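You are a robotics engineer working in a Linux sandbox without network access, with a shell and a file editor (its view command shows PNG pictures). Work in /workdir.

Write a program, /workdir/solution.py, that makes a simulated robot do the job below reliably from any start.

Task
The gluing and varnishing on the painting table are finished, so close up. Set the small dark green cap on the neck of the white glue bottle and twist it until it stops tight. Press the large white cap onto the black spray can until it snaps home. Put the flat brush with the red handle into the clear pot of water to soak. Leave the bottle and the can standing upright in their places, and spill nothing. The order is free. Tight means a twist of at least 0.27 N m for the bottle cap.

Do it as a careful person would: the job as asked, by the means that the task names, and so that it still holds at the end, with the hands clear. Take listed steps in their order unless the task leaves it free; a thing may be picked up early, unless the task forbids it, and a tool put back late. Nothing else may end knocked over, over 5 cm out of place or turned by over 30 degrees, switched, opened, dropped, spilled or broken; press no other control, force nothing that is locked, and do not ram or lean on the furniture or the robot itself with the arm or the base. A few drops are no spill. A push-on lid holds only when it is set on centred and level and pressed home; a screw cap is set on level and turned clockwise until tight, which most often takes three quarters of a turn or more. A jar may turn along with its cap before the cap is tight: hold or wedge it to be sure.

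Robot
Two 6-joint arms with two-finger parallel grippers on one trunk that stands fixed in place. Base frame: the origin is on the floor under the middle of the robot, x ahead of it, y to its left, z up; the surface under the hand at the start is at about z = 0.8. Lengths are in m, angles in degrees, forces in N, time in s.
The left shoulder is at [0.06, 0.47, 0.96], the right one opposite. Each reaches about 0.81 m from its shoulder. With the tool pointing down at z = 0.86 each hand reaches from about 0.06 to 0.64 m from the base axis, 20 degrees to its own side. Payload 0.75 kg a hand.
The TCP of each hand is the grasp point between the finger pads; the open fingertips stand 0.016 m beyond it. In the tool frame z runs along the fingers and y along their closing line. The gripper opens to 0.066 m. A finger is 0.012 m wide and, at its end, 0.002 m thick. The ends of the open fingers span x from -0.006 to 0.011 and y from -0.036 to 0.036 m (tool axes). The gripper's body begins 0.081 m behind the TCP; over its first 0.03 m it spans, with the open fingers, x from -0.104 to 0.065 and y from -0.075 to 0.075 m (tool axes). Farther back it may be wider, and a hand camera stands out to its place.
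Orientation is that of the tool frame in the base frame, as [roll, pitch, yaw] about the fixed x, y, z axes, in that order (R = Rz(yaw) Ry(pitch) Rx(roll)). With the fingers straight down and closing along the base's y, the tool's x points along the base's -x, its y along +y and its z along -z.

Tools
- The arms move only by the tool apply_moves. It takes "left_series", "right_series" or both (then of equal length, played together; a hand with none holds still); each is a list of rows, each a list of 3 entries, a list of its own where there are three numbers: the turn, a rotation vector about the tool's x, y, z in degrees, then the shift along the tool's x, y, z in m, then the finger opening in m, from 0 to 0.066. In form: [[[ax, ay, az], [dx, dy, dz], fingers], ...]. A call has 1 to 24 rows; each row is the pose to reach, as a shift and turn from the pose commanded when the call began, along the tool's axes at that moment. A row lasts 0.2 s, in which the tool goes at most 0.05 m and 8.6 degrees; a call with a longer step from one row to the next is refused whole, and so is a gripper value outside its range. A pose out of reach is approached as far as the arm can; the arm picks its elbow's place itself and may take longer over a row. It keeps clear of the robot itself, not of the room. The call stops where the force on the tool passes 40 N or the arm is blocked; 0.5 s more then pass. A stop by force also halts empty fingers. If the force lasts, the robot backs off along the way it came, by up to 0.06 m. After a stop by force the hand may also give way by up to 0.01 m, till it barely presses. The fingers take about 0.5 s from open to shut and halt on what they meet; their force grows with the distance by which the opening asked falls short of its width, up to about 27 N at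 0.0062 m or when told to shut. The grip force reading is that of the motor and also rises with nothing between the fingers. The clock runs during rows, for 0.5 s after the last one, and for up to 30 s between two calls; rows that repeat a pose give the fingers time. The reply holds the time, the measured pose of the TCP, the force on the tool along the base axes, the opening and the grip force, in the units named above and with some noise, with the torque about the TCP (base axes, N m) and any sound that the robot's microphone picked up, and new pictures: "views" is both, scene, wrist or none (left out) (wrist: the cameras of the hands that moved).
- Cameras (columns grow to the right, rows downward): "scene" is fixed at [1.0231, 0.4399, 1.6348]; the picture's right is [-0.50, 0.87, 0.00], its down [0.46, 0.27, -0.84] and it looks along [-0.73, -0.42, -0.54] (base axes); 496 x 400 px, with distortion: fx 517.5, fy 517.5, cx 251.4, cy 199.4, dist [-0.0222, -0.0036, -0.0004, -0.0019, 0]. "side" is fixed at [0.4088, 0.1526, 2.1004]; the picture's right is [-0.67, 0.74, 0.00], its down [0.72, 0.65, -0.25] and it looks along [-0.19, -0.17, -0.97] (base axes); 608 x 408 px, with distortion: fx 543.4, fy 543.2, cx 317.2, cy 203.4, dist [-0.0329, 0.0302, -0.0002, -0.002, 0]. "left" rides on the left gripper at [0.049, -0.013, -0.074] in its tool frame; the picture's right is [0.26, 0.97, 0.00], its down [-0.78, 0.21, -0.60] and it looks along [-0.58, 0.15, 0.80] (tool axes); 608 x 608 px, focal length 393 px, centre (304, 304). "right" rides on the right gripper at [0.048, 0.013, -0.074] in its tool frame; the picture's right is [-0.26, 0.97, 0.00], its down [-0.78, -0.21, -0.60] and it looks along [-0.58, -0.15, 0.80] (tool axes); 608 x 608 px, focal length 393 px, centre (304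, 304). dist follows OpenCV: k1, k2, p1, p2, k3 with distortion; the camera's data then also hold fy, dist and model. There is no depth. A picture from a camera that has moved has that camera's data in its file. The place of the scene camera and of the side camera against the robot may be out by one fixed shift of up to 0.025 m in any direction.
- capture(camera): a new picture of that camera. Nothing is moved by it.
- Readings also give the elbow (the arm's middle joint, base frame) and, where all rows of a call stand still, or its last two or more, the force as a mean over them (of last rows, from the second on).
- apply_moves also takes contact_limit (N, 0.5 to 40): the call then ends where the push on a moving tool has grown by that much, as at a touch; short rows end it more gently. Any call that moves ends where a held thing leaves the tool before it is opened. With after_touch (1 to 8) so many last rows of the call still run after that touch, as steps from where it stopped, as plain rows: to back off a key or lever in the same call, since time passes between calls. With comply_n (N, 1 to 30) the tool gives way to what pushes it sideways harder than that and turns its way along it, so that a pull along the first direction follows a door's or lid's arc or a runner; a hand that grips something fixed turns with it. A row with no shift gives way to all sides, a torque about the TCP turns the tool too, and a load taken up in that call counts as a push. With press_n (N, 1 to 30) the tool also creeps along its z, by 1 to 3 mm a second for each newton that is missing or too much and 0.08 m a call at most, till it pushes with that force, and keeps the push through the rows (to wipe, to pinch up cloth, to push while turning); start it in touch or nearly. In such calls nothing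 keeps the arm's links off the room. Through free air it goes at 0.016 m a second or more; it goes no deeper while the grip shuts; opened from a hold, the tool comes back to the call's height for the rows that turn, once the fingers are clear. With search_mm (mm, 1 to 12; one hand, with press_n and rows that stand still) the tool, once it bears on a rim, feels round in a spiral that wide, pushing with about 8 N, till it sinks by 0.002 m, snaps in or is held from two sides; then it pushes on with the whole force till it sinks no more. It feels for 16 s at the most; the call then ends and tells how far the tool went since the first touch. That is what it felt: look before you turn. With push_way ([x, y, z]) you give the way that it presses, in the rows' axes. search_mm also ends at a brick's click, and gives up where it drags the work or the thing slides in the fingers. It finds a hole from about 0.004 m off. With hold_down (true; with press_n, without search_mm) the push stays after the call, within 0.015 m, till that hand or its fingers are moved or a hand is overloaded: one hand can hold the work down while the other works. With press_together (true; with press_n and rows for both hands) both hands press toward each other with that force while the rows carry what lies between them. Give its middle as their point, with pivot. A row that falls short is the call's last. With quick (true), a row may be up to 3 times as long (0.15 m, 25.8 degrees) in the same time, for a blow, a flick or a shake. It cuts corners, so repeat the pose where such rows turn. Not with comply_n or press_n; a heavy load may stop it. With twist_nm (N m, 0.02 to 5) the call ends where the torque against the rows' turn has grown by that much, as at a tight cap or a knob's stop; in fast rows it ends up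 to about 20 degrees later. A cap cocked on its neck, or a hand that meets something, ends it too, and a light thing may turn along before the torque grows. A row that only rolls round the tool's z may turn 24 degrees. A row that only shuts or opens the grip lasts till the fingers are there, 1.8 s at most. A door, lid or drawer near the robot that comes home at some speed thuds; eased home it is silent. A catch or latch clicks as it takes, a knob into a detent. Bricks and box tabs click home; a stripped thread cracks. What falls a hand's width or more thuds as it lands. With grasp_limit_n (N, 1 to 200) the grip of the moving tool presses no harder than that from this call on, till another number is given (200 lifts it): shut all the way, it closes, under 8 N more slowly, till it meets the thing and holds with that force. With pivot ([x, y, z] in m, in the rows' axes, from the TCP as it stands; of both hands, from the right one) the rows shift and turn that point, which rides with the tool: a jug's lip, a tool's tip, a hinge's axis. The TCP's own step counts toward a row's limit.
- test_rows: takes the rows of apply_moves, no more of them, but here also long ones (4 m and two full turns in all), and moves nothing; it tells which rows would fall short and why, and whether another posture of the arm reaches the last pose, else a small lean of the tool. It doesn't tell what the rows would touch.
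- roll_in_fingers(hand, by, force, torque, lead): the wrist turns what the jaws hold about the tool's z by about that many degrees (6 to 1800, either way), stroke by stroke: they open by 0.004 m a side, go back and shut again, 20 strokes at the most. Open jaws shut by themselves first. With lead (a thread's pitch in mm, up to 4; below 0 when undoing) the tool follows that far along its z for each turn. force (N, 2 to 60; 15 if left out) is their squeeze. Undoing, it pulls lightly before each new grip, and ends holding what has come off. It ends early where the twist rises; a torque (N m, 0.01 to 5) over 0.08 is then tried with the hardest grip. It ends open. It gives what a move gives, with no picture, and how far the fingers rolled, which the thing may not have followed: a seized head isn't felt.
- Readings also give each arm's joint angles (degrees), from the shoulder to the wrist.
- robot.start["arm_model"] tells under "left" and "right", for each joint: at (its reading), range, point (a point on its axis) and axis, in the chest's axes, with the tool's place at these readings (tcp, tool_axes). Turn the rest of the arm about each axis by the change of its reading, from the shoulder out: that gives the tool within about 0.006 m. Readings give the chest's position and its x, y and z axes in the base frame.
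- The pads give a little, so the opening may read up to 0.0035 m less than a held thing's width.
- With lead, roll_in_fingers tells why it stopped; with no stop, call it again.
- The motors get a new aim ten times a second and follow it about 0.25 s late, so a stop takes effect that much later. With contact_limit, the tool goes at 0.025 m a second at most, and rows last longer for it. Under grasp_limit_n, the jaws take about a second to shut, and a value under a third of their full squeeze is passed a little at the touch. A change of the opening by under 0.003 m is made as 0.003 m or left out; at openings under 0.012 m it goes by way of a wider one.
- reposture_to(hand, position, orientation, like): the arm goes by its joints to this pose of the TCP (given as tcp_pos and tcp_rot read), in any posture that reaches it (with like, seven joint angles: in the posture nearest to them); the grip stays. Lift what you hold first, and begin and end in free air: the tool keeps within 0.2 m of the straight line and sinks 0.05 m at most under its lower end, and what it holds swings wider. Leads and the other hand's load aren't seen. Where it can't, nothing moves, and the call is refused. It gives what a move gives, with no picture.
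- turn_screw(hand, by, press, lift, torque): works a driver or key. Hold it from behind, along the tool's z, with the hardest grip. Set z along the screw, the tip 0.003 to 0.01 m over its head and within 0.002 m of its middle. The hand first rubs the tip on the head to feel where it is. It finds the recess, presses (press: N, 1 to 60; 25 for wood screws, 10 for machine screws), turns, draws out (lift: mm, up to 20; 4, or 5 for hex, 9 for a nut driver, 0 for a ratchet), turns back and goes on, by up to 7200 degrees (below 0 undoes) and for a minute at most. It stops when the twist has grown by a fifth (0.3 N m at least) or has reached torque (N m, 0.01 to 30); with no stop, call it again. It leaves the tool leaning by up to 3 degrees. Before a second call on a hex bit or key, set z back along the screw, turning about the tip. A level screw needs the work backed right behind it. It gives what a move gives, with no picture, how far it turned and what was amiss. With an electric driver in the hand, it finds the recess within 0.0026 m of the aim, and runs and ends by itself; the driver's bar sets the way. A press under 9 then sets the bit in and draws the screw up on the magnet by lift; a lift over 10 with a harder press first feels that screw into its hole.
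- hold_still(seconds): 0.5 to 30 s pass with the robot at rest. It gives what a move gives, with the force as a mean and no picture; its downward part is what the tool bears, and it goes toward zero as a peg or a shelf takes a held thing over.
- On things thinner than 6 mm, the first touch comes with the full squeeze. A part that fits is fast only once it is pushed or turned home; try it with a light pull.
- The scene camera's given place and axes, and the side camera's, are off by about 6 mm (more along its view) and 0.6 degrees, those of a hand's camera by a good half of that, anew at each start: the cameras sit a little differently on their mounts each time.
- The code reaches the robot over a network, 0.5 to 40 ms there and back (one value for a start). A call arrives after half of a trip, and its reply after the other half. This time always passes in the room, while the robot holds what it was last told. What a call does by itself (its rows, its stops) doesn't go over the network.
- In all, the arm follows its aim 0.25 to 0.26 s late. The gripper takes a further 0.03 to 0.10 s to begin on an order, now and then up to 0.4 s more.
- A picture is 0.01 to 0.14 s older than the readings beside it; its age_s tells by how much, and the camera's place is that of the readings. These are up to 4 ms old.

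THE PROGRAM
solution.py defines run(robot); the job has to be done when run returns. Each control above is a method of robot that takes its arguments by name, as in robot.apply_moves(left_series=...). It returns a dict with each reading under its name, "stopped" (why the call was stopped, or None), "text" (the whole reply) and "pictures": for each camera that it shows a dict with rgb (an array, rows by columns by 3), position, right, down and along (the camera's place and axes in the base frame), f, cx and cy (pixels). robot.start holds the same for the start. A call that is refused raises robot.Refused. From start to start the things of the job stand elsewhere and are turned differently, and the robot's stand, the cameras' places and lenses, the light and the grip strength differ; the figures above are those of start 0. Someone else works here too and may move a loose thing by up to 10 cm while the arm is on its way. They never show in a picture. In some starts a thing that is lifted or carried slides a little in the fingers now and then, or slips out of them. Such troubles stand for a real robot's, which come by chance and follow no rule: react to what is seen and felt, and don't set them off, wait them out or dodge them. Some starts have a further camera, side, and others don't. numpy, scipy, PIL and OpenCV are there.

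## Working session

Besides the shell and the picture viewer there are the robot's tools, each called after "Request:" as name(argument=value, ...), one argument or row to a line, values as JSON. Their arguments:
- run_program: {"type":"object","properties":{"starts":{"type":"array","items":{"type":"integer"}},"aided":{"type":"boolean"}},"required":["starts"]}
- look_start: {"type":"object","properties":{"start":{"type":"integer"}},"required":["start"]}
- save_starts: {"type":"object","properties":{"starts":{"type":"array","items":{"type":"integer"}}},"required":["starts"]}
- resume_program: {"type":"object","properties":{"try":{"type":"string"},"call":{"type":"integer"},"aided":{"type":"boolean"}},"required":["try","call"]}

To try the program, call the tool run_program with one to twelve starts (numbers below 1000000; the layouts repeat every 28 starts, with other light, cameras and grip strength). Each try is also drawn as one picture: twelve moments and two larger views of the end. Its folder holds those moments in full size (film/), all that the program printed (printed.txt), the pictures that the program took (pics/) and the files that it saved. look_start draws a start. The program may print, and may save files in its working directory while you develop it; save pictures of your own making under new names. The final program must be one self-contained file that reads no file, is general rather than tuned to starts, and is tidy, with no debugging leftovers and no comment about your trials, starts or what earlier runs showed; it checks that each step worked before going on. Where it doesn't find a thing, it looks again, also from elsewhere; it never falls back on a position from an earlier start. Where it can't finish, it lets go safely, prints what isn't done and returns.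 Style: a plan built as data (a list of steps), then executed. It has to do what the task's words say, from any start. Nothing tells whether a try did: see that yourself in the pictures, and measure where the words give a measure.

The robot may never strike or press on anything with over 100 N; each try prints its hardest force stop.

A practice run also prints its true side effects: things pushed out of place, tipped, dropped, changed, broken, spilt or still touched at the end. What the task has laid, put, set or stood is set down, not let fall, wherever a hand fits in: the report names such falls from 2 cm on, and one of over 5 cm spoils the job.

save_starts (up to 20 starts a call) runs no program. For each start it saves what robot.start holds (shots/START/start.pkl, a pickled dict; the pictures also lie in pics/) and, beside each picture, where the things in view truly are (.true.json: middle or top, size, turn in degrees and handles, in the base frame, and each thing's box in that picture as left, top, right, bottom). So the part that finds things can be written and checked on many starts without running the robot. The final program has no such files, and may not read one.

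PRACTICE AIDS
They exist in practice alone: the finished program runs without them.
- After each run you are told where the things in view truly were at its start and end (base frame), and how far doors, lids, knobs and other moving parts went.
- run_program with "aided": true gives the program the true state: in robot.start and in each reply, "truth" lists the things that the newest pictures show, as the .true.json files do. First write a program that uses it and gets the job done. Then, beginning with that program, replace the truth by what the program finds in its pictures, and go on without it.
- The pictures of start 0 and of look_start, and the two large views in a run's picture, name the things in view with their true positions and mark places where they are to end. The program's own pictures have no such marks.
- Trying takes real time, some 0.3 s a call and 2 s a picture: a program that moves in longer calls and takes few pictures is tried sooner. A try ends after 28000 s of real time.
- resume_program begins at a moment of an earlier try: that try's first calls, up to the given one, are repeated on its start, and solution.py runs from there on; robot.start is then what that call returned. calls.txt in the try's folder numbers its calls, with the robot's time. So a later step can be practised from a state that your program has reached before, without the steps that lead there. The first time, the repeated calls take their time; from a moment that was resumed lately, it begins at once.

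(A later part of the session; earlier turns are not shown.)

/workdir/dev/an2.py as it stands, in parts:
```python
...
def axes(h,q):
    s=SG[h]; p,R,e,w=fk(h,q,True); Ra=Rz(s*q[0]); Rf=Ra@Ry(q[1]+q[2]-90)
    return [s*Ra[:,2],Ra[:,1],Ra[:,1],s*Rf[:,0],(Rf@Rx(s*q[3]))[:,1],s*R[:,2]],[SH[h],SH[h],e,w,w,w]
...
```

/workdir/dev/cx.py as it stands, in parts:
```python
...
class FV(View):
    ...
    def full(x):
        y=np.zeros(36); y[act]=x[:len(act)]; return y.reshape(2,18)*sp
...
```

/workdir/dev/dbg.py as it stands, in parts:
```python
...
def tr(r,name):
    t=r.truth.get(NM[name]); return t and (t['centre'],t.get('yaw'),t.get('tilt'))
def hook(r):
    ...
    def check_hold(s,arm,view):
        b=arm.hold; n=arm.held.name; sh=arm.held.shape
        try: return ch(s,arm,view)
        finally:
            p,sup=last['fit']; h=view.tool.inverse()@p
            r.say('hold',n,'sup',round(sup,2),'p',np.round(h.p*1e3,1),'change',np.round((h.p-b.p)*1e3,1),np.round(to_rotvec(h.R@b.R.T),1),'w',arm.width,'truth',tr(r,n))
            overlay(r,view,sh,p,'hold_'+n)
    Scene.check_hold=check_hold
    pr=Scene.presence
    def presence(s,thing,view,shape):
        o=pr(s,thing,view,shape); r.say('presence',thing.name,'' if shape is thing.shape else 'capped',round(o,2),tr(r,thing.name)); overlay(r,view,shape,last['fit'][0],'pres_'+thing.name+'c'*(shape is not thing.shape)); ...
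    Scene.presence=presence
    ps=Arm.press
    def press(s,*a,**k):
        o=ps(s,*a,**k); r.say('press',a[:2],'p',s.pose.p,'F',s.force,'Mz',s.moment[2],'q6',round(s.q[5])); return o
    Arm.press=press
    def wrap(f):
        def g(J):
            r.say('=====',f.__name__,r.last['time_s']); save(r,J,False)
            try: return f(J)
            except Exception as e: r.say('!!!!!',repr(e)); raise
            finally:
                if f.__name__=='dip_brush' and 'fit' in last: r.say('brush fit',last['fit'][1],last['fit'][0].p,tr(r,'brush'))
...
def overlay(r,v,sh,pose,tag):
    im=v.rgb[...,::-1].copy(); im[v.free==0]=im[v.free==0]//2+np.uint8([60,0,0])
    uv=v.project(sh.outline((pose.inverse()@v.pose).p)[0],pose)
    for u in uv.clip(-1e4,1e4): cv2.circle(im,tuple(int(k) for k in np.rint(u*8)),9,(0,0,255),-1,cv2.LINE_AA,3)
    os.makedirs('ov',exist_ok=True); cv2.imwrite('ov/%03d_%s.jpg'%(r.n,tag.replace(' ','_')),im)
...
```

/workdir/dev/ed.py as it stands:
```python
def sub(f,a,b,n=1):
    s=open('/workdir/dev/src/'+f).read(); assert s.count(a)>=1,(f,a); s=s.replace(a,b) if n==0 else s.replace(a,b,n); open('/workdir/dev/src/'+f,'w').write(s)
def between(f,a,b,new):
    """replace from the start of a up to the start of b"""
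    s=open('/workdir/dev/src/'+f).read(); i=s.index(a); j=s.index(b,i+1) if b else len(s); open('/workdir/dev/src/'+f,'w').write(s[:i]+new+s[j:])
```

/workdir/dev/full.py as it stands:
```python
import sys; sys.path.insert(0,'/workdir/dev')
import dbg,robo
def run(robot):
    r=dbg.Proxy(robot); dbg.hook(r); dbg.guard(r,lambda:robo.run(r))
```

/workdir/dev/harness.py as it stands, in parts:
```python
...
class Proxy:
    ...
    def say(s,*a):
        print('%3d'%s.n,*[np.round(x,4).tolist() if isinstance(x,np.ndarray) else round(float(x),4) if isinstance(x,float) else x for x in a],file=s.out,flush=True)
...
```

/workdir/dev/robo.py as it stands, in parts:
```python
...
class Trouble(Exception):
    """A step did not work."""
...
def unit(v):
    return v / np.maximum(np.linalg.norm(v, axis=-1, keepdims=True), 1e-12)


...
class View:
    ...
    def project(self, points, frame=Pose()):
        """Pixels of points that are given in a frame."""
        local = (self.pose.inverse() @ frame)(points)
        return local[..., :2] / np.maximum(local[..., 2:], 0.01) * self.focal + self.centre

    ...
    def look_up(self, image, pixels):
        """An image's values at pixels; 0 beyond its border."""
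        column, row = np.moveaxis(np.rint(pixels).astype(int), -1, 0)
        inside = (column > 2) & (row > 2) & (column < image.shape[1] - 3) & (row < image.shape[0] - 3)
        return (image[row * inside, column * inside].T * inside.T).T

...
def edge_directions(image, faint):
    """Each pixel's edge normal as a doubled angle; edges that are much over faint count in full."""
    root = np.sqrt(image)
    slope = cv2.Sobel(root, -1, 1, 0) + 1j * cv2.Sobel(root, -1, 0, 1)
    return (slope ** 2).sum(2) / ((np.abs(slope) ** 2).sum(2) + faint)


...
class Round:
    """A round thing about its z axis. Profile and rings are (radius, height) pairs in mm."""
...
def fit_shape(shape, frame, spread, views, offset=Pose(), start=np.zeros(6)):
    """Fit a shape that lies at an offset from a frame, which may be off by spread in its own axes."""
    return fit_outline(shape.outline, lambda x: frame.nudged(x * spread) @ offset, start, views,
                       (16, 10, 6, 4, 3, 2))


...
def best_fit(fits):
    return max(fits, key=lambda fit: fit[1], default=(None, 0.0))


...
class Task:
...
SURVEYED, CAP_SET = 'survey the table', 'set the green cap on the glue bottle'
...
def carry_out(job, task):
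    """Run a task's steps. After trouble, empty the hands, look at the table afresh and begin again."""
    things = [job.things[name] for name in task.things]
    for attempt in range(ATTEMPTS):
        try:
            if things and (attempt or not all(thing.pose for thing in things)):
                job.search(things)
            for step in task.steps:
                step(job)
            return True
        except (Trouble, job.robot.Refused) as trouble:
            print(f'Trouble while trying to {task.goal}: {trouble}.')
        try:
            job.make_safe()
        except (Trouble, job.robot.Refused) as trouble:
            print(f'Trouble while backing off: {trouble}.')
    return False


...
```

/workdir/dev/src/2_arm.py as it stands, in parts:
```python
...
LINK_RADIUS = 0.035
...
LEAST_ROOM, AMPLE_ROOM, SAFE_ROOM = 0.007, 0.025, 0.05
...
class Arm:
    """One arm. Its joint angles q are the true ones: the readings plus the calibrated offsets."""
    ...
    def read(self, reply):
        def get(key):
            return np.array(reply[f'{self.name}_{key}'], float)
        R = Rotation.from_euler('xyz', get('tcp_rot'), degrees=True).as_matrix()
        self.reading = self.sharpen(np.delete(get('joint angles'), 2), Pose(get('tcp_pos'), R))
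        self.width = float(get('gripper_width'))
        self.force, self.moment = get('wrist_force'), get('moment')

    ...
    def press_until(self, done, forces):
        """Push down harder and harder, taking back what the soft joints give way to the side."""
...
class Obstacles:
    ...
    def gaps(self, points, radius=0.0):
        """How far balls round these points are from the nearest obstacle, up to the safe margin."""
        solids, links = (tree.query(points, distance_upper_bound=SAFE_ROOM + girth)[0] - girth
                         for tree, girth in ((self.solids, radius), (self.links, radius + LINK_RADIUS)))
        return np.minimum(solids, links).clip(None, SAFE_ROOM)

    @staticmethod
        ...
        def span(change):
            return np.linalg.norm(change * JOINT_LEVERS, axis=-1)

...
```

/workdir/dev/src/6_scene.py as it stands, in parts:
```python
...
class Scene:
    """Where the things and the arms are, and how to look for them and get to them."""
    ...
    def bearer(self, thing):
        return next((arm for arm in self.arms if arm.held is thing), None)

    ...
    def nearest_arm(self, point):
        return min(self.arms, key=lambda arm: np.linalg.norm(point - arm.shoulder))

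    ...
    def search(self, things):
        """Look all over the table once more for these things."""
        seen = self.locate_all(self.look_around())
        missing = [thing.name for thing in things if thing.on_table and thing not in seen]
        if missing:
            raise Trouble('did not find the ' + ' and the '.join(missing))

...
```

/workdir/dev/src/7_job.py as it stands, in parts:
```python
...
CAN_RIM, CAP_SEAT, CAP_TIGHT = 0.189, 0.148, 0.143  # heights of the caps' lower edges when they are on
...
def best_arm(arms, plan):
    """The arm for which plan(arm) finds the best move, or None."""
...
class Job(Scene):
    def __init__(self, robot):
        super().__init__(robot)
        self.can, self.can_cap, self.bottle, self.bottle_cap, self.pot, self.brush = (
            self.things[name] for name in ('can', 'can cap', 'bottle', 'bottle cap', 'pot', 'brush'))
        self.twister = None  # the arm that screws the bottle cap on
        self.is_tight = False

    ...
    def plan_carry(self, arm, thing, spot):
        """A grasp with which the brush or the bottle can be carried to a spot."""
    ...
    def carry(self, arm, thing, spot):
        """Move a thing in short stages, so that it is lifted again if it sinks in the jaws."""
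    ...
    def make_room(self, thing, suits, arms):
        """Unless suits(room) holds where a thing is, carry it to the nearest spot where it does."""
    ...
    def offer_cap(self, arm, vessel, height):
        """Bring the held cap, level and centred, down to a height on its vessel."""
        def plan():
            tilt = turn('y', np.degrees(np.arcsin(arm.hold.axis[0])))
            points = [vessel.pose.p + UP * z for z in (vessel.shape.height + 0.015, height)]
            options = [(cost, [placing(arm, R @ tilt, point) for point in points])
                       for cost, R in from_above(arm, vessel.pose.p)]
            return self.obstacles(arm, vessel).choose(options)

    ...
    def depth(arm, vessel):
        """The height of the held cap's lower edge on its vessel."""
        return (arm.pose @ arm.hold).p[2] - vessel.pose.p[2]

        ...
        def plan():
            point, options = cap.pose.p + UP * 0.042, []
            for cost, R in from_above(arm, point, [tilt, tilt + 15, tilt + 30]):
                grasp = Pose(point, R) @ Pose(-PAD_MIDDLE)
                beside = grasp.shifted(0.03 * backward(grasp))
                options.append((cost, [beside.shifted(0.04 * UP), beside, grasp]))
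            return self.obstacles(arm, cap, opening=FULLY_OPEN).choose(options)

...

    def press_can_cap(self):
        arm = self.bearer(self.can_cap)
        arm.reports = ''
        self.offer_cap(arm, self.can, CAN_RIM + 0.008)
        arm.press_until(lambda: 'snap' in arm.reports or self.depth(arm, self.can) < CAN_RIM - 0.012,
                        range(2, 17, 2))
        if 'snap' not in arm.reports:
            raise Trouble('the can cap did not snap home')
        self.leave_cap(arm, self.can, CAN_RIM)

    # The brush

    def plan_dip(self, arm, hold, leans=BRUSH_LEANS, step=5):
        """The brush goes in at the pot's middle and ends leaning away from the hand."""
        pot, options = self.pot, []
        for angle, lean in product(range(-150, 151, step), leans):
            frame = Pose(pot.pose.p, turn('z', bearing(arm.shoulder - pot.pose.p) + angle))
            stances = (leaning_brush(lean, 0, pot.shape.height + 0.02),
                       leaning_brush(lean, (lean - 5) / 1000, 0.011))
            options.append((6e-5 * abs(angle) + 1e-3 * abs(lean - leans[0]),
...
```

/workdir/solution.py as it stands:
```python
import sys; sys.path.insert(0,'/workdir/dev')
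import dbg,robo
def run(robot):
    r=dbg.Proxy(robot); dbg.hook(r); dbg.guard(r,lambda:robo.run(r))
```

```bash
cd /workdir/dev; awk 'length>100{print FILENAME":"FNR": "length}' src/*.py | wc -l;  awk 'length>104{print FILENAME":"FNR": "$0}' src/*.py; cd ../runs; python - <<'E'
import glob,re,numpy as np
for d in sorted(glob.glob('03[46]_*')):
    L=open(d+'/dev.txt').read().split('\n'); on=False
    for l in L:
        if '===== screw' in l: on=True; M=[]; continue
        if on and '=====' in l: on=False; print(d,len(M),'median',np.median(M[:-1]),'last',M[-5:])
        m=on and re.search(r'press .* Mz (\S+)',l)
        if m: M.append(float(m[1]))
E
```

```text
32
src/2_arm.py:113:         """Easy postures in front of the robot, round the way between two others and mostly higher up."""
src/2_arm.py:357:         """Postures that lead straight up from q without losing room: to the top if high, else to more room."""
src/5_things.py:86:         colours = np.vstack([view.look_up(view.image * view.free[..., None], view.project(self.RED, pose))
src/5_things.py:121:         total = total + seen * edge_directions(cv2.remap(view.image, pixels, None, cv2.INTER_LINEAR), 10)
src/5_things.py:169:     pixels, ahead = (view.project(scattered(offset(v)), frame) for v in (points, points + 1e-4 * tangents))
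src/6_scene.py:114:             pose, support = best_fit(fit_shape(thing.shape, pose, thing.spread, views) for pose in poses)
src/7_job.py:30:     """The pose, in a pot's frame, of a brush that leans back with its tip so far ahead of the middle."""
src/7_job.py:305:         """Turn the cap stroke by stroke until it is tight. The pads slip before the thread can suffer."""
src/8_plan.py:22:     Task('put the glue bottle back in its place', ['bottle'], [Job.park, Job.return_bottle], after=SURVEYED),
034_start100 16 median 0.03 last [0.04, 0.05, 0.05, 0.55, 0.49]
034_start84 16 median 0.08 last [0.07, 0.01, 0.02, 0.45, 0.54]
034_start85 16 median 0.03 last [0.02, 0.1, -0.01, 0.59, 0.57]
034_start86 16 median 0.08 last [0.08, 0.1, 0.12, 0.59, 0.68]
034_start87 17 median 0.07 last [0.08, 0.06, 0.28, 0.57, 0.37]
034_start88 17 median 0.06 last [0.02, 0.04, 0.35, 0.46, 0.35]
034_start90 16 median 0.07 last [0.04, 0.08, 0.1, 0.58, 0.8]
034_start91 19 median 0.04 last [0.31, 0.32, 0.28, 0.57, 0.35]
034_start93 17 median 0.06 last [0.03, 0.06, 0.36, 0.54, 0.3]
034_start96 17 median 0.08 last [0.04, 0.05, 0.32, 0.78, 0.43]
036_start101 18 median 0.05 last [-0.02, 0.32, 0.3, 0.48, 0.52]
036_start104 16 median 0.08 last [0.04, 0.1, 0.06, 0.46, 0.57]
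036_start107 16 median 0.04 last [0.07, 0.11, 0.04, 0.38, 0.53]
036_start109 16 median 0.08 last [0.03, 0.01, 0.08, 0.58, 0.4]
036_start111 16 median 0.1 last [0.15, 0.09, 0.1, 0.63, 0.92]
036_start113 16 median 0.04 last [0.01, 0.05, 0.04, 0.54, 0.6]
036_start114 16 median 0.07 last [0.06, 0.03, 0.07, 0.52, 0.41]
036_start117 16 median 0.07 last [0.05, 0.08, 0.11, 0.45, 0.4]
036_start47 16 median 0.06 last [0.05, 0.08, 0.08, 0.58, 0.51]
036_start61 16 median 0.07 last [0.08, 0.08, 0.04, 0.52, 0.7]
036_start64 17 median 0.07 last [0.04, 0.03, 0.38, 0.45, 0.81]
036_start99 16 median 0.04 last [0.04, 0.05, 0.03, 0.51, 0.32]
```

```bash
cd /workdir/dev; awk 'length>100{print FILENAME":"FNR": "$0}' src/*.py; python -m pyflakes --version 2>&1 | head -1
```

```text
src/2_arm.py:113:         """Easy postures in front of the robot, round the way between two others and mostly higher up."""
src/2_arm.py:292:     """What an arm has to keep clear of: points on things and on the other arm, and the furniture."""
src/2_arm.py:303:                          for tree, girth in ((self.solids, radius), (self.links, radius + LINK_RADIUS)))
src/2_arm.py:357:         """Postures that lead straight up from q without losing room: to the top if high, else to more room."""
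src/2_arm.py:369:         """A short path between two postures, by up to two stopovers, with the wanted room; or None."""
src/2_arm.py:379:             needed = np.minimum(wanted, (at_ends + 3 * wanted * span(path[:, None] - stops[:2])).min(1))
src/2_arm.py:392:         """A path of postures from the present one to goal that keeps well clear between its ends."""
src/3_vision.py:48:         inside = (column > 2) & (row > 2) & (column < image.shape[1] - 3) & (row < image.shape[0] - 3)
src/3_vision.py:54:         return cv2.GaussianBlur(field.real, (0, 0), 3) + 1j * cv2.GaussianBlur(field.imag, (0, 0), 3)
src/3_vision.py:112:             hits.extend((contrast > 4) & (np.abs(gap) < np.maximum(1.2, 4e-4 * view.focal / distance)))
src/4_calibration.py:4:     """Find the camera's place on the hand from the open fingers, which stay sharp in a mean picture."""
src/4_calibration.py:58:                 pairs = np.c_[np.full((len(m), 2), (i, j)), rays_a[m], rays_b[n], wood_a[m] & wood_b[n]]
src/5_things.py:56:         sight = points[:, None] + unit(eye - points)[:, None] * np.geomspace(0.002, 0.2, 20)[:, None]
src/5_things.py:86:         colours = np.vstack([view.look_up(view.image * view.free[..., None], view.project(self.RED, pose))
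src/5_things.py:99:     'can': Round([(32.5, 0), (32.5, 188), (29, 190), (20, 205), (13.4, 209), (13.4, 213), (6.5, 214),
src/5_things.py:121:         total = total + seen * edge_directions(cv2.remap(view.image, pixels, None, cv2.INTER_LINEAR), 10)
src/5_things.py:151:                 score += cv2.filter2D(part(field), -1, part(template), borderType=cv2.BORDER_CONSTANT)
src/5_things.py:160:     """Fit a shape that lies at an offset from a frame, which may be off by spread in its own axes."""
src/5_things.py:169:     pixels, ahead = (view.project(scattered(offset(v)), frame) for v in (points, points + 1e-4 * tangents))
src/6_scene.py:15: SLIP = np.array([0.005, 0.001, 0.005, 1, 5, 1])  # how a thing may have shifted and turned in the jaws
src/6_scene.py:114:             pose, support = best_fit(fit_shape(thing.shape, pose, thing.spread, views) for pose in poses)
src/6_scene.py:178:         """A posture close to a move's start from which the hand's camera sees the top of a thing."""
src/7_job.py:3: CAN_RIM, CAP_SEAT, CAP_TIGHT = 0.189, 0.148, 0.143  # heights of the caps' lower edges when they are on
src/7_job.py:5: NECK_SHIFTS = [turn('z', 137.5 * k) @ [0.0009 * k ** 0.5, 0, 0] for k in range(14)]  # a search spiral
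src/7_job.py:30:     """The pose, in a pot's frame, of a brush that leans back with its tip so far ahead of the middle."""
src/7_job.py:59:             self.things[name] for name in ('can', 'can cap', 'bottle', 'bottle cap', 'pot', 'brush'))
src/7_job.py:125:                     carrier = best_arm(arms, lambda arm: self.plan_carry(arm, thing, here.p + shift))
src/7_job.py:191:         arm.press_until(lambda: 'snap' in arm.reports or self.depth(arm, self.can) < CAN_RIM - 0.012,
src/7_job.py:227:         self.make_room(brush, lambda room: best_arm(self.arms, lambda arm: plan(arm, room)), self.arms)
src/7_job.py:305:         """Turn the cap stroke by stroke until it is tight. The pads slip before the thread can suffer."""
src/8_plan.py:22:     Task('put the glue bottle back in its place', ['bottle'], [Job.park, Job.return_bottle], after=SURVEYED),
src/8_plan.py:29:     """Run a task's steps. After trouble, empty the hands, look at the table afresh and begin again."""
python3.13: No module named pyflakes
```

```bash
cd /workdir/dev; cat > p41.py <<'E'
from ed import *
f='2_arm.py'
sub(f,'"""Easy postures in front of the robot, round the way between two others and mostly higher up."""','"""Easy postures in front of the robot, round the way between two others and above it."""')
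sub(f,'"""What an arm has to keep clear of: points on things and on the other arm, and the furniture."""','"""What an arm has to keep clear of: the things, the other arm and the furniture."""')
sub(f,'''        solids, links = (tree.query(points, distance_upper_bound=SAFE_ROOM + girth)[0] - girth
                         for tree, girth in ((self.solids, radius), (self.links, radius + LINK_RADIUS)))
''','''        solids, links = (
            tree.query(points, distance_upper_bound=SAFE_ROOM + girth)[0] - girth
            for tree, girth in ((self.solids, radius), (self.links, radius + LINK_RADIUS)))
''')
sub(f,'"""Postures that lead straight up from q without losing room: to the top if high, else to more room."""','"""Postures straight up from q that lose no room: all if high, else up to the most room."""')
sub(f,'"""A short path between two postures, by up to two stopovers, with the wanted room; or None."""','"""A short path with the wanted room between two postures, by way of stopovers; or None."""')
sub(f,'''            needed = np.minimum(wanted, (at_ends + 3 * wanted * span(path[:, None] - stops[:2])).min(1))
''','''            from_ends = span(path[:, None] - stops[:2])
            needed = np.minimum(wanted, (at_ends + 3 * wanted * from_ends).min(1))
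''')
sub(f,'"""A path of postures from the present one to goal that keeps well clear between its ends."""','"""A path from the present posture to goal that keeps well clear between its ends."""')
f='3_vision.py'
sub(f,'''        inside = (column > 2) & (row > 2) & (column < image.shape[1] - 3) & (row < image.shape[0] - 3)
''','''        rows, columns = image.shape[:2]
        inside = (column > 2) & (row > 2) & (column < columns - 3) & (row < rows - 3)
''')
sub(f,'''        return cv2.GaussianBlur(field.real, (0, 0), 3) + 1j * cv2.GaussianBlur(field.imag, (0, 0), 3)
''','''        real, imaginary = (cv2.GaussianBlur(part, (0, 0), 3) for part in (field.real, field.imag))
        return real + 1j * imaginary
''')
sub(f,'''            hits.extend((contrast > 4) & (np.abs(gap) < np.maximum(1.2, 4e-4 * view.focal / distance)))
''','''            tolerance = np.maximum(1.2, 4e-4 * view.focal / distance)
            hits.extend((contrast > 4) & (np.abs(gap) < tolerance))
''')
f='4_calibration.py'
sub(f,'"""Find the camera\'s place on the hand from the open fingers, which stay sharp in a mean picture."""','"""Find the camera\'s place on the hand from the fingers, which stay sharp in a mean picture."""')
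sub(f,'''                pairs = np.c_[np.full((len(m), 2), (i, j)), rays_a[m], rays_b[n], wood_a[m] & wood_b[n]]
''','''                on_wood = wood_a[m] & wood_b[n]
                pairs = np.c_[np.full((len(m), 2), (i, j)), rays_a[m], rays_b[n], on_wood]
''')
f='5_things.py'
sub(f,'''        sight = points[:, None] + unit(eye - points)[:, None] * np.geomspace(0.002, 0.2, 20)[:, None]
''','''        distances = np.geomspace(0.002, 0.2, 20)[:, None]
        sight = points[:, None] + unit(eye - points)[:, None] * distances
''')
sub(f,'''        colours = np.vstack([view.look_up(view.image * view.free[..., None], view.project(self.RED, pose))
                             for view in views])
''','''        colours = np.vstack([
            view.look_up(view.image * view.free[..., None], view.project(self.RED, pose))
            for view in views])
''')
sub(f,'''    'can': Round([(32.5, 0), (32.5, 188), (29, 190), (20, 205), (13.4, 209), (13.4, 213), (6.5, 214),
                  (5.9, 228.8)], [(32, 0), (32.5, 188.2), (13.4, 213), (5.9, 228.8)]),
''','''    'can': Round([(32.5, 0), (32.5, 188), (29, 190), (20, 205), (13.4, 209), (13.4, 213),
                  (6.5, 214), (5.9, 228.8)], [(32, 0), (32.5, 188.2), (13.4, 213), (5.9, 228.8)]),
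''')
sub(f,'''        total = total + seen * edge_directions(cv2.remap(view.image, pixels, None, cv2.INTER_LINEAR), 10)
''','''        flattened = cv2.remap(view.image, pixels, None, cv2.INTER_LINEAR)
        total = total + seen * edge_directions(flattened, 10)
''')
sub(f,'''                score += cv2.filter2D(part(field), -1, part(template), borderType=cv2.BORDER_CONSTANT)
''','''                score += cv2.filter2D(part(field), -1, part(template),
                                      borderType=cv2.BORDER_CONSTANT)
''')
sub(f,'"""Fit a shape that lies at an offset from a frame, which may be off by spread in its own axes."""','"""Fit a shape at an offset from a frame, which may be off by spread in its own axes."""')
sub(f,'''    pixels, ahead = (view.project(scattered(offset(v)), frame) for v in (points, points + 1e-4 * tangents))
''','''    pixels, ahead = (view.project(scattered(offset(v)), frame)
                     for v in (points, points + 1e-4 * tangents))
''')
f='6_scene.py'
sub(f,'# how a thing may have shifted and turned in the jaws','# how a thing may shift and turn in the jaws')
sub(f,'''            pose, support = best_fit(fit_shape(thing.shape, pose, thing.spread, views) for pose in poses)
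''','''            pose, support = best_fit(fit_shape(thing.shape, pose, thing.spread, views)
                                     for pose in poses)
''')
sub(f,'"""A posture close to a move\'s start from which the hand\'s camera sees the top of a thing."""','"""A posture near a move\'s start from which the hand\'s camera sees the top of a thing."""')
f='7_job.py'
sub(f,"# heights of the caps' lower edges when they are on","# heights of the caps' lower edges once on")
sub(f,"  # a search spiral","  # a spiral")
sub(f,'"""The pose, in a pot\'s frame, of a brush that leans back with its tip so far ahead of the middle."""','"""The pose in a pot of a brush that leans back, with its tip so far ahead of the middle."""')
sub(f,'''        self.can, self.can_cap, self.bottle, self.bottle_cap, self.pot, self.brush = (
            self.things[name] for name in ('can', 'can cap', 'bottle', 'bottle cap', 'pot', 'brush'))
''','''        self.can, self.can_cap = self.things['can'], self.things['can cap']
        self.bottle, self.bottle_cap = self.things['bottle'], self.things['bottle cap']
        self.pot, self.brush = self.things['pot'], self.things['brush']
''')
sub(f,'''                    carrier = best_arm(arms, lambda arm: self.plan_carry(arm, thing, here.p + shift))
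                    if carrier:
                        self.carry(carrier, thing, here.p + shift)
''','''                    spot = here.p + shift
                    carrier = best_arm(arms, lambda arm: self.plan_carry(arm, thing, spot))
                    if carrier:
                        self.carry(carrier, thing, spot)
''')
between(f,'''    def press_can_cap''','''    # The brush
''','''    def press_can_cap(self):
        arm = self.bearer(self.can_cap)

        def has_snapped():
            return 'snap' in arm.reports

        arm.reports = ''
        self.offer_cap(arm, self.can, CAN_RIM + 0.008)
        arm.press_until(lambda: has_snapped() or self.depth(arm, self.can) < CAN_RIM - 0.012,
                        range(2, 17, 2))
        if not has_snapped():
            raise Trouble('the can cap did not snap home')
        self.leave_cap(arm, self.can, CAN_RIM)

''')
sub(f,'''        self.make_room(brush, lambda room: best_arm(self.arms, lambda arm: plan(arm, room)), self.arms)
        arm = best_arm(self.arms, plan) or self.nearest_arm(brush.pose.p)
''','''        def taker(room=LEAST_ROOM):
            return best_arm(self.arms, lambda arm: plan(arm, room))

        self.make_room(brush, taker, self.arms)
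        arm = taker() or self.nearest_arm(brush.pose.p)
''')
sub(f,'"""Turn the cap stroke by stroke until it is tight. The pads slip before the thread can suffer."""','"""Turn the cap stroke by stroke until it is tight. The pads slip, sparing the thread."""')
f='8_plan.py'
sub(f,'''    Task('put the glue bottle back in its place', ['bottle'], [Job.park, Job.return_bottle], after=SURVEYED),
''','''    Task('put the glue bottle back in its place', ['bottle'],
         [Job.park, Job.return_bottle], after=SURVEYED),
''')
sub(f,'''"""Run a task's steps. After trouble, empty the hands, look at the table afresh and begin again."""''','''"""Run a task's steps. After any trouble: empty the hands, look afresh and begin again."""''')
sub(f,'except (Trouble, job.robot.Refused) as trouble:','except Exception as trouble:',0)
E
python p41.py; awk 'length>100{print FILENAME":"FNR": "$0}' src/*.py
python - <<'E'
s=open('/workdir/dev/dbg.py').read()
i=s.index('    pr=Scene.presence'); j=s.index('    ps=Arm.press')
s=s[:i]+'''    pr=Scene.seems_gone
    def seems_gone(s,thing,view):
        o=pr(s,thing,view); r.say('gone?',thing.name,int(o),round(last['fit'][1],2),tr(r,thing.name)); return o
    Scene.seems_gone=seems_gone
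    lc=Job.leave_cap
    def leave_cap(s,arm,vessel,height):
        tk=robo.track
        def track(shape,*a):
            o=tk(shape,*a); r.say('presence',vessel.name,'' if shape is vessel.shape else 'capped',round(o[1],2),tr(r,vessel.name)); overlay(r,a[2],shape,o[0],'pres_'+vessel.name+'c'*(shape is not vessel.shape)); return o
        robo.track=track
        try: return lc(s,arm,vessel,height)
        finally: robo.track=tk
    Job.leave_cap=leave_cap
'''+s[j:]
s=s.replace("except Exception as e: r.say('!!!!!',repr(e)); raise","except Exception as e: r.say('!!!!!',repr(e) if isinstance(e,Trouble) else traceback.format_exc()); raise")
open('/workdir/dev/dbg.py','w').write(s)
E
python build.py; python - <<'E'
import ast,re
src=open('/workdir/dev/robo.py').read(); t=ast.parse(src)
names=[n.name for n in ast.walk(t) if isinstance(n,(ast.FunctionDef,ast.ClassDef))]
names+=[x.id for n in t.body if isinstance(n,ast.Assign) for x in ast.walk(n) if isinstance(x,ast.Name) and isinstance(x.ctx,ast.Store)]
names+=[a.asname or a.name for n in t.body if isinstance(n,(ast.Import,ast.ImportFrom)) for a in n.names]
print([n for n in set(names) if len(re.findall(r'\b'+n+r'\b',src))<2])
E
export OMP_NUM_THREADS=1; timeout 400 python kin.py 0 1 2 2>&1 | tail -12
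```

```text
['__matmul__', '__call__']
    for s in map(int,sys.argv[1:]): dry(s,verbose=True)
                                    ~~~^^^^^^^^^^^^^^^^
  File "/workdir/dev/kin.py", line 42, in dry
    try: getattr(J,st)()
         ~~~~~~~~~~~~~^^
  File "/workdir/dev/robo.py", line 1459, in press_can_cap
    self.leave_cap(arm, self.can, CAN_RIM)
    ~~~~~~~~~~~~~~^^^^^^^^^^^^^^^^^^^^^^^^
  File "/workdir/dev/robo.py", line 1419, in leave_cap
    _, bare = track(vessel.shape, vessel.pose, vessel.spread, view)
              ~~~~~^^^^^^^^^^^^^^^^^^^^^^^^^^^^^^^^^^^^^^^^^^^^^^^^
TypeError: <lambda>() missing 1 required positional argument: 'off'
```

```bash
cd /workdir/dev; grep -n "track\|presence" kin.py
```

```text
16:Scene.snap=lambda s,a:None; Scene.spot=lambda s,t,v,*a,**k:True; Scene.unhidden=lambda s,v,t:type('V',(),{'trace':lambda *a:[[]]})(); Brush.has_colour=lambda *a:True; Scene.check_hold=lambda s,a,v:None; Scene.presence=lambda s,t,v,sh:.9 if sh is not t.shape else .8; robo.track=lambda sh,fr,sp,v,off:(fr@off,.9)
```

```bash
cd /workdir/dev; sed -i 's/robo.track=lambda sh,fr,sp,v,off:/robo.track=lambda sh,fr,sp,v,off=Pose():/' kin.py; export OMP_NUM_THREADS=1; timeout 400 python kin.py 0 1 2 2>&1 | tail -8 | cut -c1-200; cp full.py ../solution.py
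```

```text
0 | 6s | brush [0. 0.] dip 25 | shift [0. 0.] | can cap:r t14 w65 r24 | brush:l t9 w16 r30 | V(pot 1.00 0.17 40) | bottle cap:l t0 w30 r12 | Xr | bottle:r t82 w54 r27 | bottle:l t0 w30 r26 | Xr
1 | 11s | brush [0. 0.] dip 22 | bring_bottle 6s | shift [-0.02 -0.04] | can cap:r t9 w65 r25 | brush:r t20 w17 r22 | bottle:l t0 w24 r50 | bottle cap:l t0 w30 r14 | Xr | bottle:r t82 w54 r17 | bottle
2 | 17s | brush [0. 0.] dip 22 | bring_bottle 12s | shift [-0.06 -0.14] | can cap:r t9 w65 r29 | brush:r t19 w17 r29 | V(pot 1.00 0.13 24) | bottle:l t0 w24 r50 | bottle cap:l t0 w30 r18 | Xr | bottle
```

Request:
run_program(
  starts=[109,120,121,122,123,124,125,126,127,128,129,130],
  aided=true,
)

```text
start 109: the program ran to its end; ended at 792 s after 484 calls; force stops 0; side effects: none; picture: runs/037_start109/film.png
truly, at the start (base frame, m): glue bottle middle [0.419, 0.208, 0.878], turned -30.0 degrees; spray can middle [0.381, -0.153, 0.905], turned 68.0 degrees; small brush middle [0.314, 0.046, 0.805], turned -53.0 degrees; brush pot middle [0.454, 0.002, 0.86], turned -98.0 degrees; spray nozzle middle [0.381, -0.153, 1.022], slid to -0.0 (shut 0.0, open 0.003); bottle cap middle [0.34, 0.18, 0.809], turned -90.0 degrees; spray can cap middle [0.36, -0.26, 0.827], turned -90.0 degrees
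truly, at the end (base frame, m): glue bottle middle [0.418, 0.21, 0.878], turned 4.0 degrees; spray can middle [0.381, -0.153, 0.905], turned 66.0 degrees; small brush middle [0.472, -0.012, 0.894], turned 144.0 degrees; brush pot middle [0.454, 0.002, 0.86], turned -98.0 degrees; spray can cap middle [0.381, -0.153, 1.016], turned -74.0 degrees; spray nozzle middle [0.381, -0.153, 1.022], slid to -0.0 (shut 0.0, open 0.003); bottle cap middle [0.418, 0.21, 0.951], turned 74.0 degrees
truly, parts that move: spray nozzle slides from 0 (shut) to 3 (open) mm: -0 at the start, -0 to -0 on the way, -0 at the end
Trouble while trying to press the white cap onto the spray can: the can cap did not snap home.
Trouble while trying to put the glue bottle back in its place: stopped in row 4 (left hand): the held thing left the tool; the commanded pose is now the measured one.
Trouble while trying to put the glue bottle back in its place: stopped in row 1 (left hand): the held thing left the tool; the commanded pose is now the measured one.
The painting table is closed up.

start 120: the program ran to its end; ended at 408 s after 237 calls; force stops 0; side effects: none; picture: runs/037_start120/film.png
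truly, at the start (base frame, m): glue bottle middle [0.391, 0.112, 0.878], turned -96.0 degrees; spray can middle [0.463, -0.127, 0.905], turned -136.0 degrees; small brush middle [0.321, -0.095, 0.805], turned -110.0 degrees; brush pot middle [0.446, -0.002, 0.86], turned 99.0 degrees; spray nozzle middle [0.463, -0.127, 1.022], slid to -0.0 (shut 0.0, open 0.003); bottle cap middle [0.34, 0.18, 0.809], turned -90.0 degrees; spray can cap middle [0.36, -0.26, 0.827], turned -90.0 degrees
truly, at the end (base frame, m): glue bottle middle [0.395, 0.113, 0.878], turned -97.0 degrees; spray can middle [0.462, -0.126, 0.905], turned -136.0 degrees; small brush middle [0.472, 0.005, 0.896], turned -163.0 degrees; brush pot middle [0.446, -0.002, 0.86], turned 99.0 degrees; spray can cap middle [0.462, -0.126, 1.016], turned -86.0 degrees; spray nozzle middle [0.462, -0.126, 1.022], slid to -0.0 (shut 0.0, open 0.003); bottle cap middle [0.395, 0.113, 0.951], turned 138.0 degrees
truly, parts that move: spray nozzle slides from 0 (shut) to 3 (open) mm: -0 at the start, -0 to -0 on the way, -0 at the end
The painting table is closed up.

start 121: the program ran to its end; ended at 503 s after 328 calls; force stops 0; side effects: none; picture: runs/037_start121/film.png
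truly, at the start (base frame, m): glue bottle middle [0.509, 0.113, 0.878], turned 15.0 degrees; spray can middle [0.516, -0.231, 0.905], turned 49.0 degrees; small brush middle [0.333, -0.093, 0.805], turned -84.0 degrees; brush pot middle [0.473, -0.041, 0.86], turned -121.0 degrees; spray nozzle middle [0.516, -0.231, 1.022], slid to -0.0 (shut 0.0, open 0.003); bottle cap middle [0.39, 0.18, 0.809], turned -90.0 degrees; spray can cap middle [0.41, -0.26, 0.827], turned -90.0 degrees
truly, at the end (base frame, m): glue bottle middle [0.51, 0.109, 0.878], turned 5.0 degrees; spray can middle [0.516, -0.231, 0.905], turned 49.0 degrees; small brush middle [0.493, -0.027, 0.894], turned -149.0 degrees; brush pot middle [0.473, -0.041, 0.86], turned -121.0 degrees; spray can cap middle [0.516, -0.231, 1.016], turned -127.0 degrees; spray nozzle middle [0.516, -0.231, 1.022], slid to -0.0 (shut 0.0, open 0.003); bottle cap middle [0.51, 0.109, 0.951], turned 37.0 degrees
truly, parts that move: spray nozzle slides from 0 (shut) to 3 (open) mm: -0 at the start, -0 to -0 on the way, -0 at the end
The painting table is closed up.

start 122: the program ran to its end; ended at 1355 s after 771 calls; force stops 0; side effects: none; picture: runs/037_start122/film.png
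truly, at the start (base frame, m): glue bottle middle [0.459, 0.201, 0.878], turned 26.0 degrees; spray can middle [0.451, -0.19, 0.905], turned 46.0 degrees; small brush middle [0.276, -0.118, 0.805], turned 81.0 degrees; brush pot middle [0.384, 0.086, 0.86], turned -95.0 degrees; spray nozzle middle [0.451, -0.19, 1.022], slid to -0.0 (shut 0.0, open 0.003); spray can cap middle [0.36, -0.21, 0.827], turned -90.0 degrees; bottle cap middle [0.34, 0.23, 0.809], turned -90.0 degrees
truly, at the end (base frame, m): glue bottle middle [0.46, 0.201, 0.878], turned 26.0 degrees; spray can middle [0.45, -0.19, 0.905], turned 48.0 degrees; small brush middle [0.39, 0.11, 0.895], turned -101.0 degrees; brush pot middle [0.384, 0.086, 0.86], turned -95.0 degrees; spray nozzle middle [0.45, -0.19, 1.022], slid to -0.0 (shut 0.0, open 0.003); bottle cap middle [0.46, 0.201, 0.951], turned -161.0 degrees; spray can cap middle [0.375, -0.208, 0.827], turned -82.0 degrees
truly, parts that move: spray nozzle slides from 0 (shut) to 3 (open) mm: -0 at the start, -0 to -0 on the way, -0 at the end
Trouble while trying to press the white cap onto the spray can: the can cap did not snap home.
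Trouble while trying to press the white cap onto the spray can: the can cap did not snap home.
Trouble while trying to press the white cap onto the spray can: the can cap did not snap home.
Trouble while trying to press the white cap onto the spray can: the can cap did not snap home.
Trouble while trying to press the white cap onto the spray can: the can cap did not snap home.
Trouble while trying to press the white cap onto the spray can: the can cap did not snap home.
Not done: press the white cap onto the spray can.

start 123: the program ran to its end; ended at 518 s after 314 calls; force stops 0; side effects: none; picture: runs/037_start123/film.png
truly, at the start (base frame, m): glue bottle middle [0.355, 0.193, 0.878], turned 19.0 degrees; spray can middle [0.413, -0.203, 0.905], turned -23.0 degrees; small brush middle [0.278, -0.104, 0.805], turned 73.0 degrees; brush pot middle [0.392, 0.005, 0.86], turned -116.0 degrees; spray nozzle middle [0.413, -0.203, 1.022], slid to -0.0 (shut 0.0, open 0.003); spray can cap middle [0.31, -0.26, 0.827], turned -90.0 degrees; bottle cap middle [0.29, 0.18, 0.809], turned -90.0 degrees
truly, at the end (base frame, m): glue bottle middle [0.354, 0.195, 0.878], turned 16.0 degrees; spray can middle [0.417, -0.216, 0.905], turned -21.0 degrees; small brush middle [0.411, 0.021, 0.894], turned -137.0 degrees; brush pot middle [0.392, 0.005, 0.86], turned -116.0 degrees; spray can cap middle [0.417, -0.216, 1.016], turned -120.0 degrees; spray nozzle middle [0.417, -0.216, 1.022], slid to -0.0 (shut 0.0, open 0.003); bottle cap middle [0.354, 0.195, 0.951], turned 104.0 degrees
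truly, parts that move: spray nozzle slides from 0 (shut) to 3 (open) mm: -0 at the start, -0 to -0 on the way, -0 at the end
Trouble while trying to put the brush into the pot: the brush is not where it was.
The painting table is closed up.

start 124: the program ran to its end; ended at 432 s after 267 calls; force stops 0; side effects: none; picture: runs/037_start124/film.png
truly, at the start (base frame, m): glue bottle middle [0.404, 0.094, 0.878], turned -108.0 degrees; spray can middle [0.329, -0.202, 0.905], turned 162.0 degrees; small brush middle [0.297, -0.026, 0.805], turned 64.0 degrees; brush pot middle [0.446, -0.036, 0.86], turned 3.0 degrees; spray nozzle middle [0.329, -0.202, 1.022], slid to -0.0 (shut 0.0, open 0.003); bottle cap middle [0.34, 0.13, 0.809], turned -90.0 degrees; spray can cap middle [0.36, -0.31, 0.827], turned -90.0 degrees
truly, at the end (base frame, m): glue bottle middle [0.403, 0.094, 0.878], turned -110.0 degrees; spray can middle [0.337, -0.213, 0.905], turned 165.0 degrees; small brush middle [0.458, -0.03, 0.887], turned -147.0 degrees; brush pot middle [0.446, -0.036, 0.86], turned 4.0 degrees; spray can cap middle [0.337, -0.213, 1.016], turned -89.0 degrees; spray nozzle middle [0.337, -0.213, 1.022], slid to -0.0 (shut 0.0, open 0.003); bottle cap middle [0.403, 0.094, 0.951], turned 50.0 degrees
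truly, parts that move: spray nozzle slides from 0 (shut) to 3 (open) mm: -0 at the start, -0 to -0 on the way, -0 at the end
The painting table is closed up.

start 125: the program ran to its end; ended at 462 s after 289 calls; force stops 0; side effects: none; picture: runs/037_start125/film.png
truly, at the start (base frame, m): glue bottle middle [0.473, 0.139, 0.878], turned -62.0 degrees; spray can middle [0.517, -0.267, 0.905], turned -41.0 degrees; small brush middle [0.377, -0.033, 0.805], turned 96.0 degrees; brush pot middle [0.48, -0.024, 0.86], turned -160.0 degrees; spray nozzle middle [0.517, -0.267, 1.022], slid to -0.0 (shut 0.0, open 0.003); spray can cap middle [0.41, -0.31, 0.827], turned -90.0 degrees; bottle cap middle [0.39, 0.13, 0.809], turned -90.0 degrees
truly, at the end (base frame, m): glue bottle middle [0.474, 0.137, 0.878], turned -62.0 degrees; spray can middle [0.517, -0.267, 0.905], turned -41.0 degrees; small brush middle [0.491, -0.005, 0.893], turned -118.0 degrees; brush pot middle [0.48, -0.024, 0.86], turned -159.0 degrees; spray can cap middle [0.517, -0.267, 1.016], turned -41.0 degrees; spray nozzle middle [0.517, -0.267, 1.022], slid to -0.0 (shut 0.0, open 0.003); bottle cap middle [0.474, 0.137, 0.951], turned 95.0 degrees
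truly, parts that move: spray nozzle slides from 0 (shut) to 3 (open) mm: -0 at the start, -0 to -0 on the way, -0 at the end
The painting table is closed up.

start 126: the program ran to its end; ended at 568 s after 361 calls; force stops 0; side effects: none; picture: runs/037_start126/film.png
truly, at the start (base frame, m): glue bottle middle [0.413, 0.069, 0.878], turned 42.0 degrees; spray can middle [0.315, -0.202, 0.905], turned -2.0 degrees; small brush middle [0.279, -0.055, 0.805], turned 85.0 degrees; brush pot middle [0.388, -0.039, 0.86], turned 105.0 degrees; spray nozzle middle [0.315, -0.202, 1.022], slid to -0.0 (shut 0.0, open 0.003); spray can cap middle [0.31, -0.31, 0.827], turned -90.0 degrees; bottle cap middle [0.29, 0.13, 0.809], turned -90.0 degrees
truly, at the end (base frame, m): glue bottle middle [0.41, 0.069, 0.878], turned 44.0 degrees; spray can middle [0.316, -0.201, 0.905], turned -3.0 degrees; small brush middle [0.408, -0.022, 0.896], turned -147.0 degrees; brush pot middle [0.388, -0.039, 0.86], turned 105.0 degrees; spray can cap middle [0.316, -0.201, 1.016], turned -80.0 degrees; spray nozzle middle [0.316, -0.201, 1.022], slid to -0.0 (shut 0.0, open 0.003); bottle cap middle [0.41, 0.069, 0.951], turned 89.0 degrees
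truly, parts that move: spray nozzle slides from 0 (shut) to 3 (open) mm: -0 at the start, -0 to -0 on the way, -0 at the end
The painting table is closed up.

start 127: the program ran to its end; ended at 524 s after 304 calls; force stops 0; side effects: none; picture: runs/037_start127/film.png
truly, at the start (base frame, m): glue bottle middle [0.414, 0.191, 0.878], turned -122.0 degrees; spray can middle [0.394, -0.207, 0.905], turned 86.0 degrees; small brush middle [0.243, -0.078, 0.805], turned -87.0 degrees; brush pot middle [0.362, -0.04, 0.86], turned 64.0 degrees; spray nozzle middle [0.394, -0.207, 1.022], slid to -0.0 (shut 0.0, open 0.003); spray can cap middle [0.31, -0.26, 0.827], turned -90.0 degrees; bottle cap middle [0.29, 0.18, 0.809], turned -90.0 degrees
truly, at the end (base frame, m): glue bottle middle [0.416, 0.192, 0.878], turned -122.0 degrees; spray can middle [0.394, -0.207, 0.905], turned 86.0 degrees; small brush middle [0.372, -0.032, 0.887], turned -141.0 degrees; brush pot middle [0.362, -0.04, 0.86], turned 64.0 degrees; spray can cap middle [0.394, -0.207, 1.016], turned -36.0 degrees; spray nozzle middle [0.394, -0.207, 1.022], slid to -0.0 (shut 0.0, open 0.003); bottle cap middle [0.416, 0.192, 0.951], turned 122.0 degrees
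truly, parts that move: spray nozzle slides from 0 (shut) to 3 (open) mm: -0 at the start, -0 to -0 on the way, -0 at the end
Trouble while trying to put the brush into the pot: the brush is not where it was.
The painting table is closed up.

start 128: the program ran to its end; ended at 370 s after 209 calls; force stops 0; side effects: none; picture: runs/037_start128/film.png
truly, at the start (base frame, m): glue bottle middle [0.408, 0.155, 0.878], turned 143.0 degrees; spray can middle [0.306, -0.098, 0.905], turned 33.0 degrees; small brush middle [0.292, 0.112, 0.805], turned 94.0 degrees; brush pot middle [0.443, -0.001, 0.86], turned -5.0 degrees; spray nozzle middle [0.306, -0.098, 1.022], slid to -0.0 (shut 0.0, open 0.003); spray can cap middle [0.36, -0.21, 0.827], turned -90.0 degrees; bottle cap middle [0.34, 0.23, 0.809], turned -90.0 degrees
truly, at the end (base frame, m): glue bottle middle [0.407, 0.157, 0.878], turned 144.0 degrees; spray can middle [0.306, -0.099, 0.905], turned 31.0 degrees; small brush middle [0.454, -0.008, 0.887], turned 148.0 degrees; brush pot middle [0.443, -0.001, 0.86], turned -5.0 degrees; spray can cap middle [0.306, -0.099, 1.016], turned -97.0 degrees; spray nozzle middle [0.306, -0.099, 1.022], slid to -0.0 (shut 0.0, open 0.003); bottle cap middle [0.407, 0.157, 0.951], turned 73.0 degrees
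truly, parts that move: spray nozzle slides from 0 (shut) to 3 (open) mm: -0 at the start, -0 to -0 on the way, -0 at the end
The painting table is closed up.

start 129: the program ran to its end; ended at 444 s after 272 calls; force stops 0; side effects: none; picture: runs/037_start129/film.png
truly, at the start (base frame, m): glue bottle middle [0.394, 0.174, 0.878], turned 144.0 degrees; spray can middle [0.381, -0.137, 0.905], turned 122.0 degrees; small brush middle [0.249, -0.15, 0.805], turned -69.0 degrees; brush pot middle [0.385, -0.001, 0.86], turned -15.0 degrees; spray nozzle middle [0.381, -0.137, 1.022], slid to -0.0 (shut 0.0, open 0.003); bottle cap middle [0.29, 0.13, 0.809], turned -90.0 degrees; spray can cap middle [0.31, -0.31, 0.827], turned -90.0 degrees
truly, at the end (base frame, m): glue bottle middle [0.393, 0.176, 0.878], turned 143.0 degrees; spray can middle [0.381, -0.137, 0.905], turned 122.0 degrees; small brush middle [0.39, -0.013, 0.887], turned 112.0 degrees; brush pot middle [0.385, -0.001, 0.86], turned -15.0 degrees; spray can cap middle [0.381, -0.137, 1.016], turned -76.0 degrees; spray nozzle middle [0.381, -0.137, 1.022], slid to -0.0 (shut 0.0, open 0.003); bottle cap middle [0.393, 0.176, 0.951], turned 154.0 degrees
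truly, parts that move: spray nozzle slides from 0 (shut) to 3 (open) mm: -0 at the start, -0 to -0 on the way, -0 at the end
The painting table is closed up.

start 130: the program ran to its end; ended at 516 s after 333 calls; force stops 0; side effects: none; picture: runs/037_start130/film.png
truly, at the start (base frame, m): glue bottle middle [0.477, 0.208, 0.878], turned 145.0 degrees; spray can middle [0.508, -0.228, 0.905], turned 54.0 degrees; small brush middle [0.347, -0.024, 0.805], turned 94.0 degrees; brush pot middle [0.459, -0.08, 0.86], turned 106.0 degrees; spray nozzle middle [0.508, -0.228, 1.022], slid to -0.0 (shut 0.0, open 0.003); bottle cap middle [0.39, 0.13, 0.809], turned -90.0 degrees; spray can cap middle [0.41, -0.31, 0.827], turned -90.0 degrees
truly, at the end (base frame, m): glue bottle middle [0.478, 0.209, 0.878], turned 133.0 degrees; spray can middle [0.508, -0.228, 0.905], turned 55.0 degrees; small brush middle [0.482, -0.061, 0.898], turned -131.0 degrees; brush pot middle [0.459, -0.08, 0.86], turned 106.0 degrees; spray can cap middle [0.508, -0.228, 1.016], turned -64.0 degrees; spray nozzle middle [0.508, -0.228, 1.022], slid to -0.0 (shut 0.0, open 0.003); bottle cap middle [0.478, 0.209, 0.951], turned -11.0 degrees
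truly, parts that move: spray nozzle slides from 0 (shut) to 3 (open) mm: -0 at the start, -0 to -0 on the way, -0 at the end
The painting table is closed up.
```

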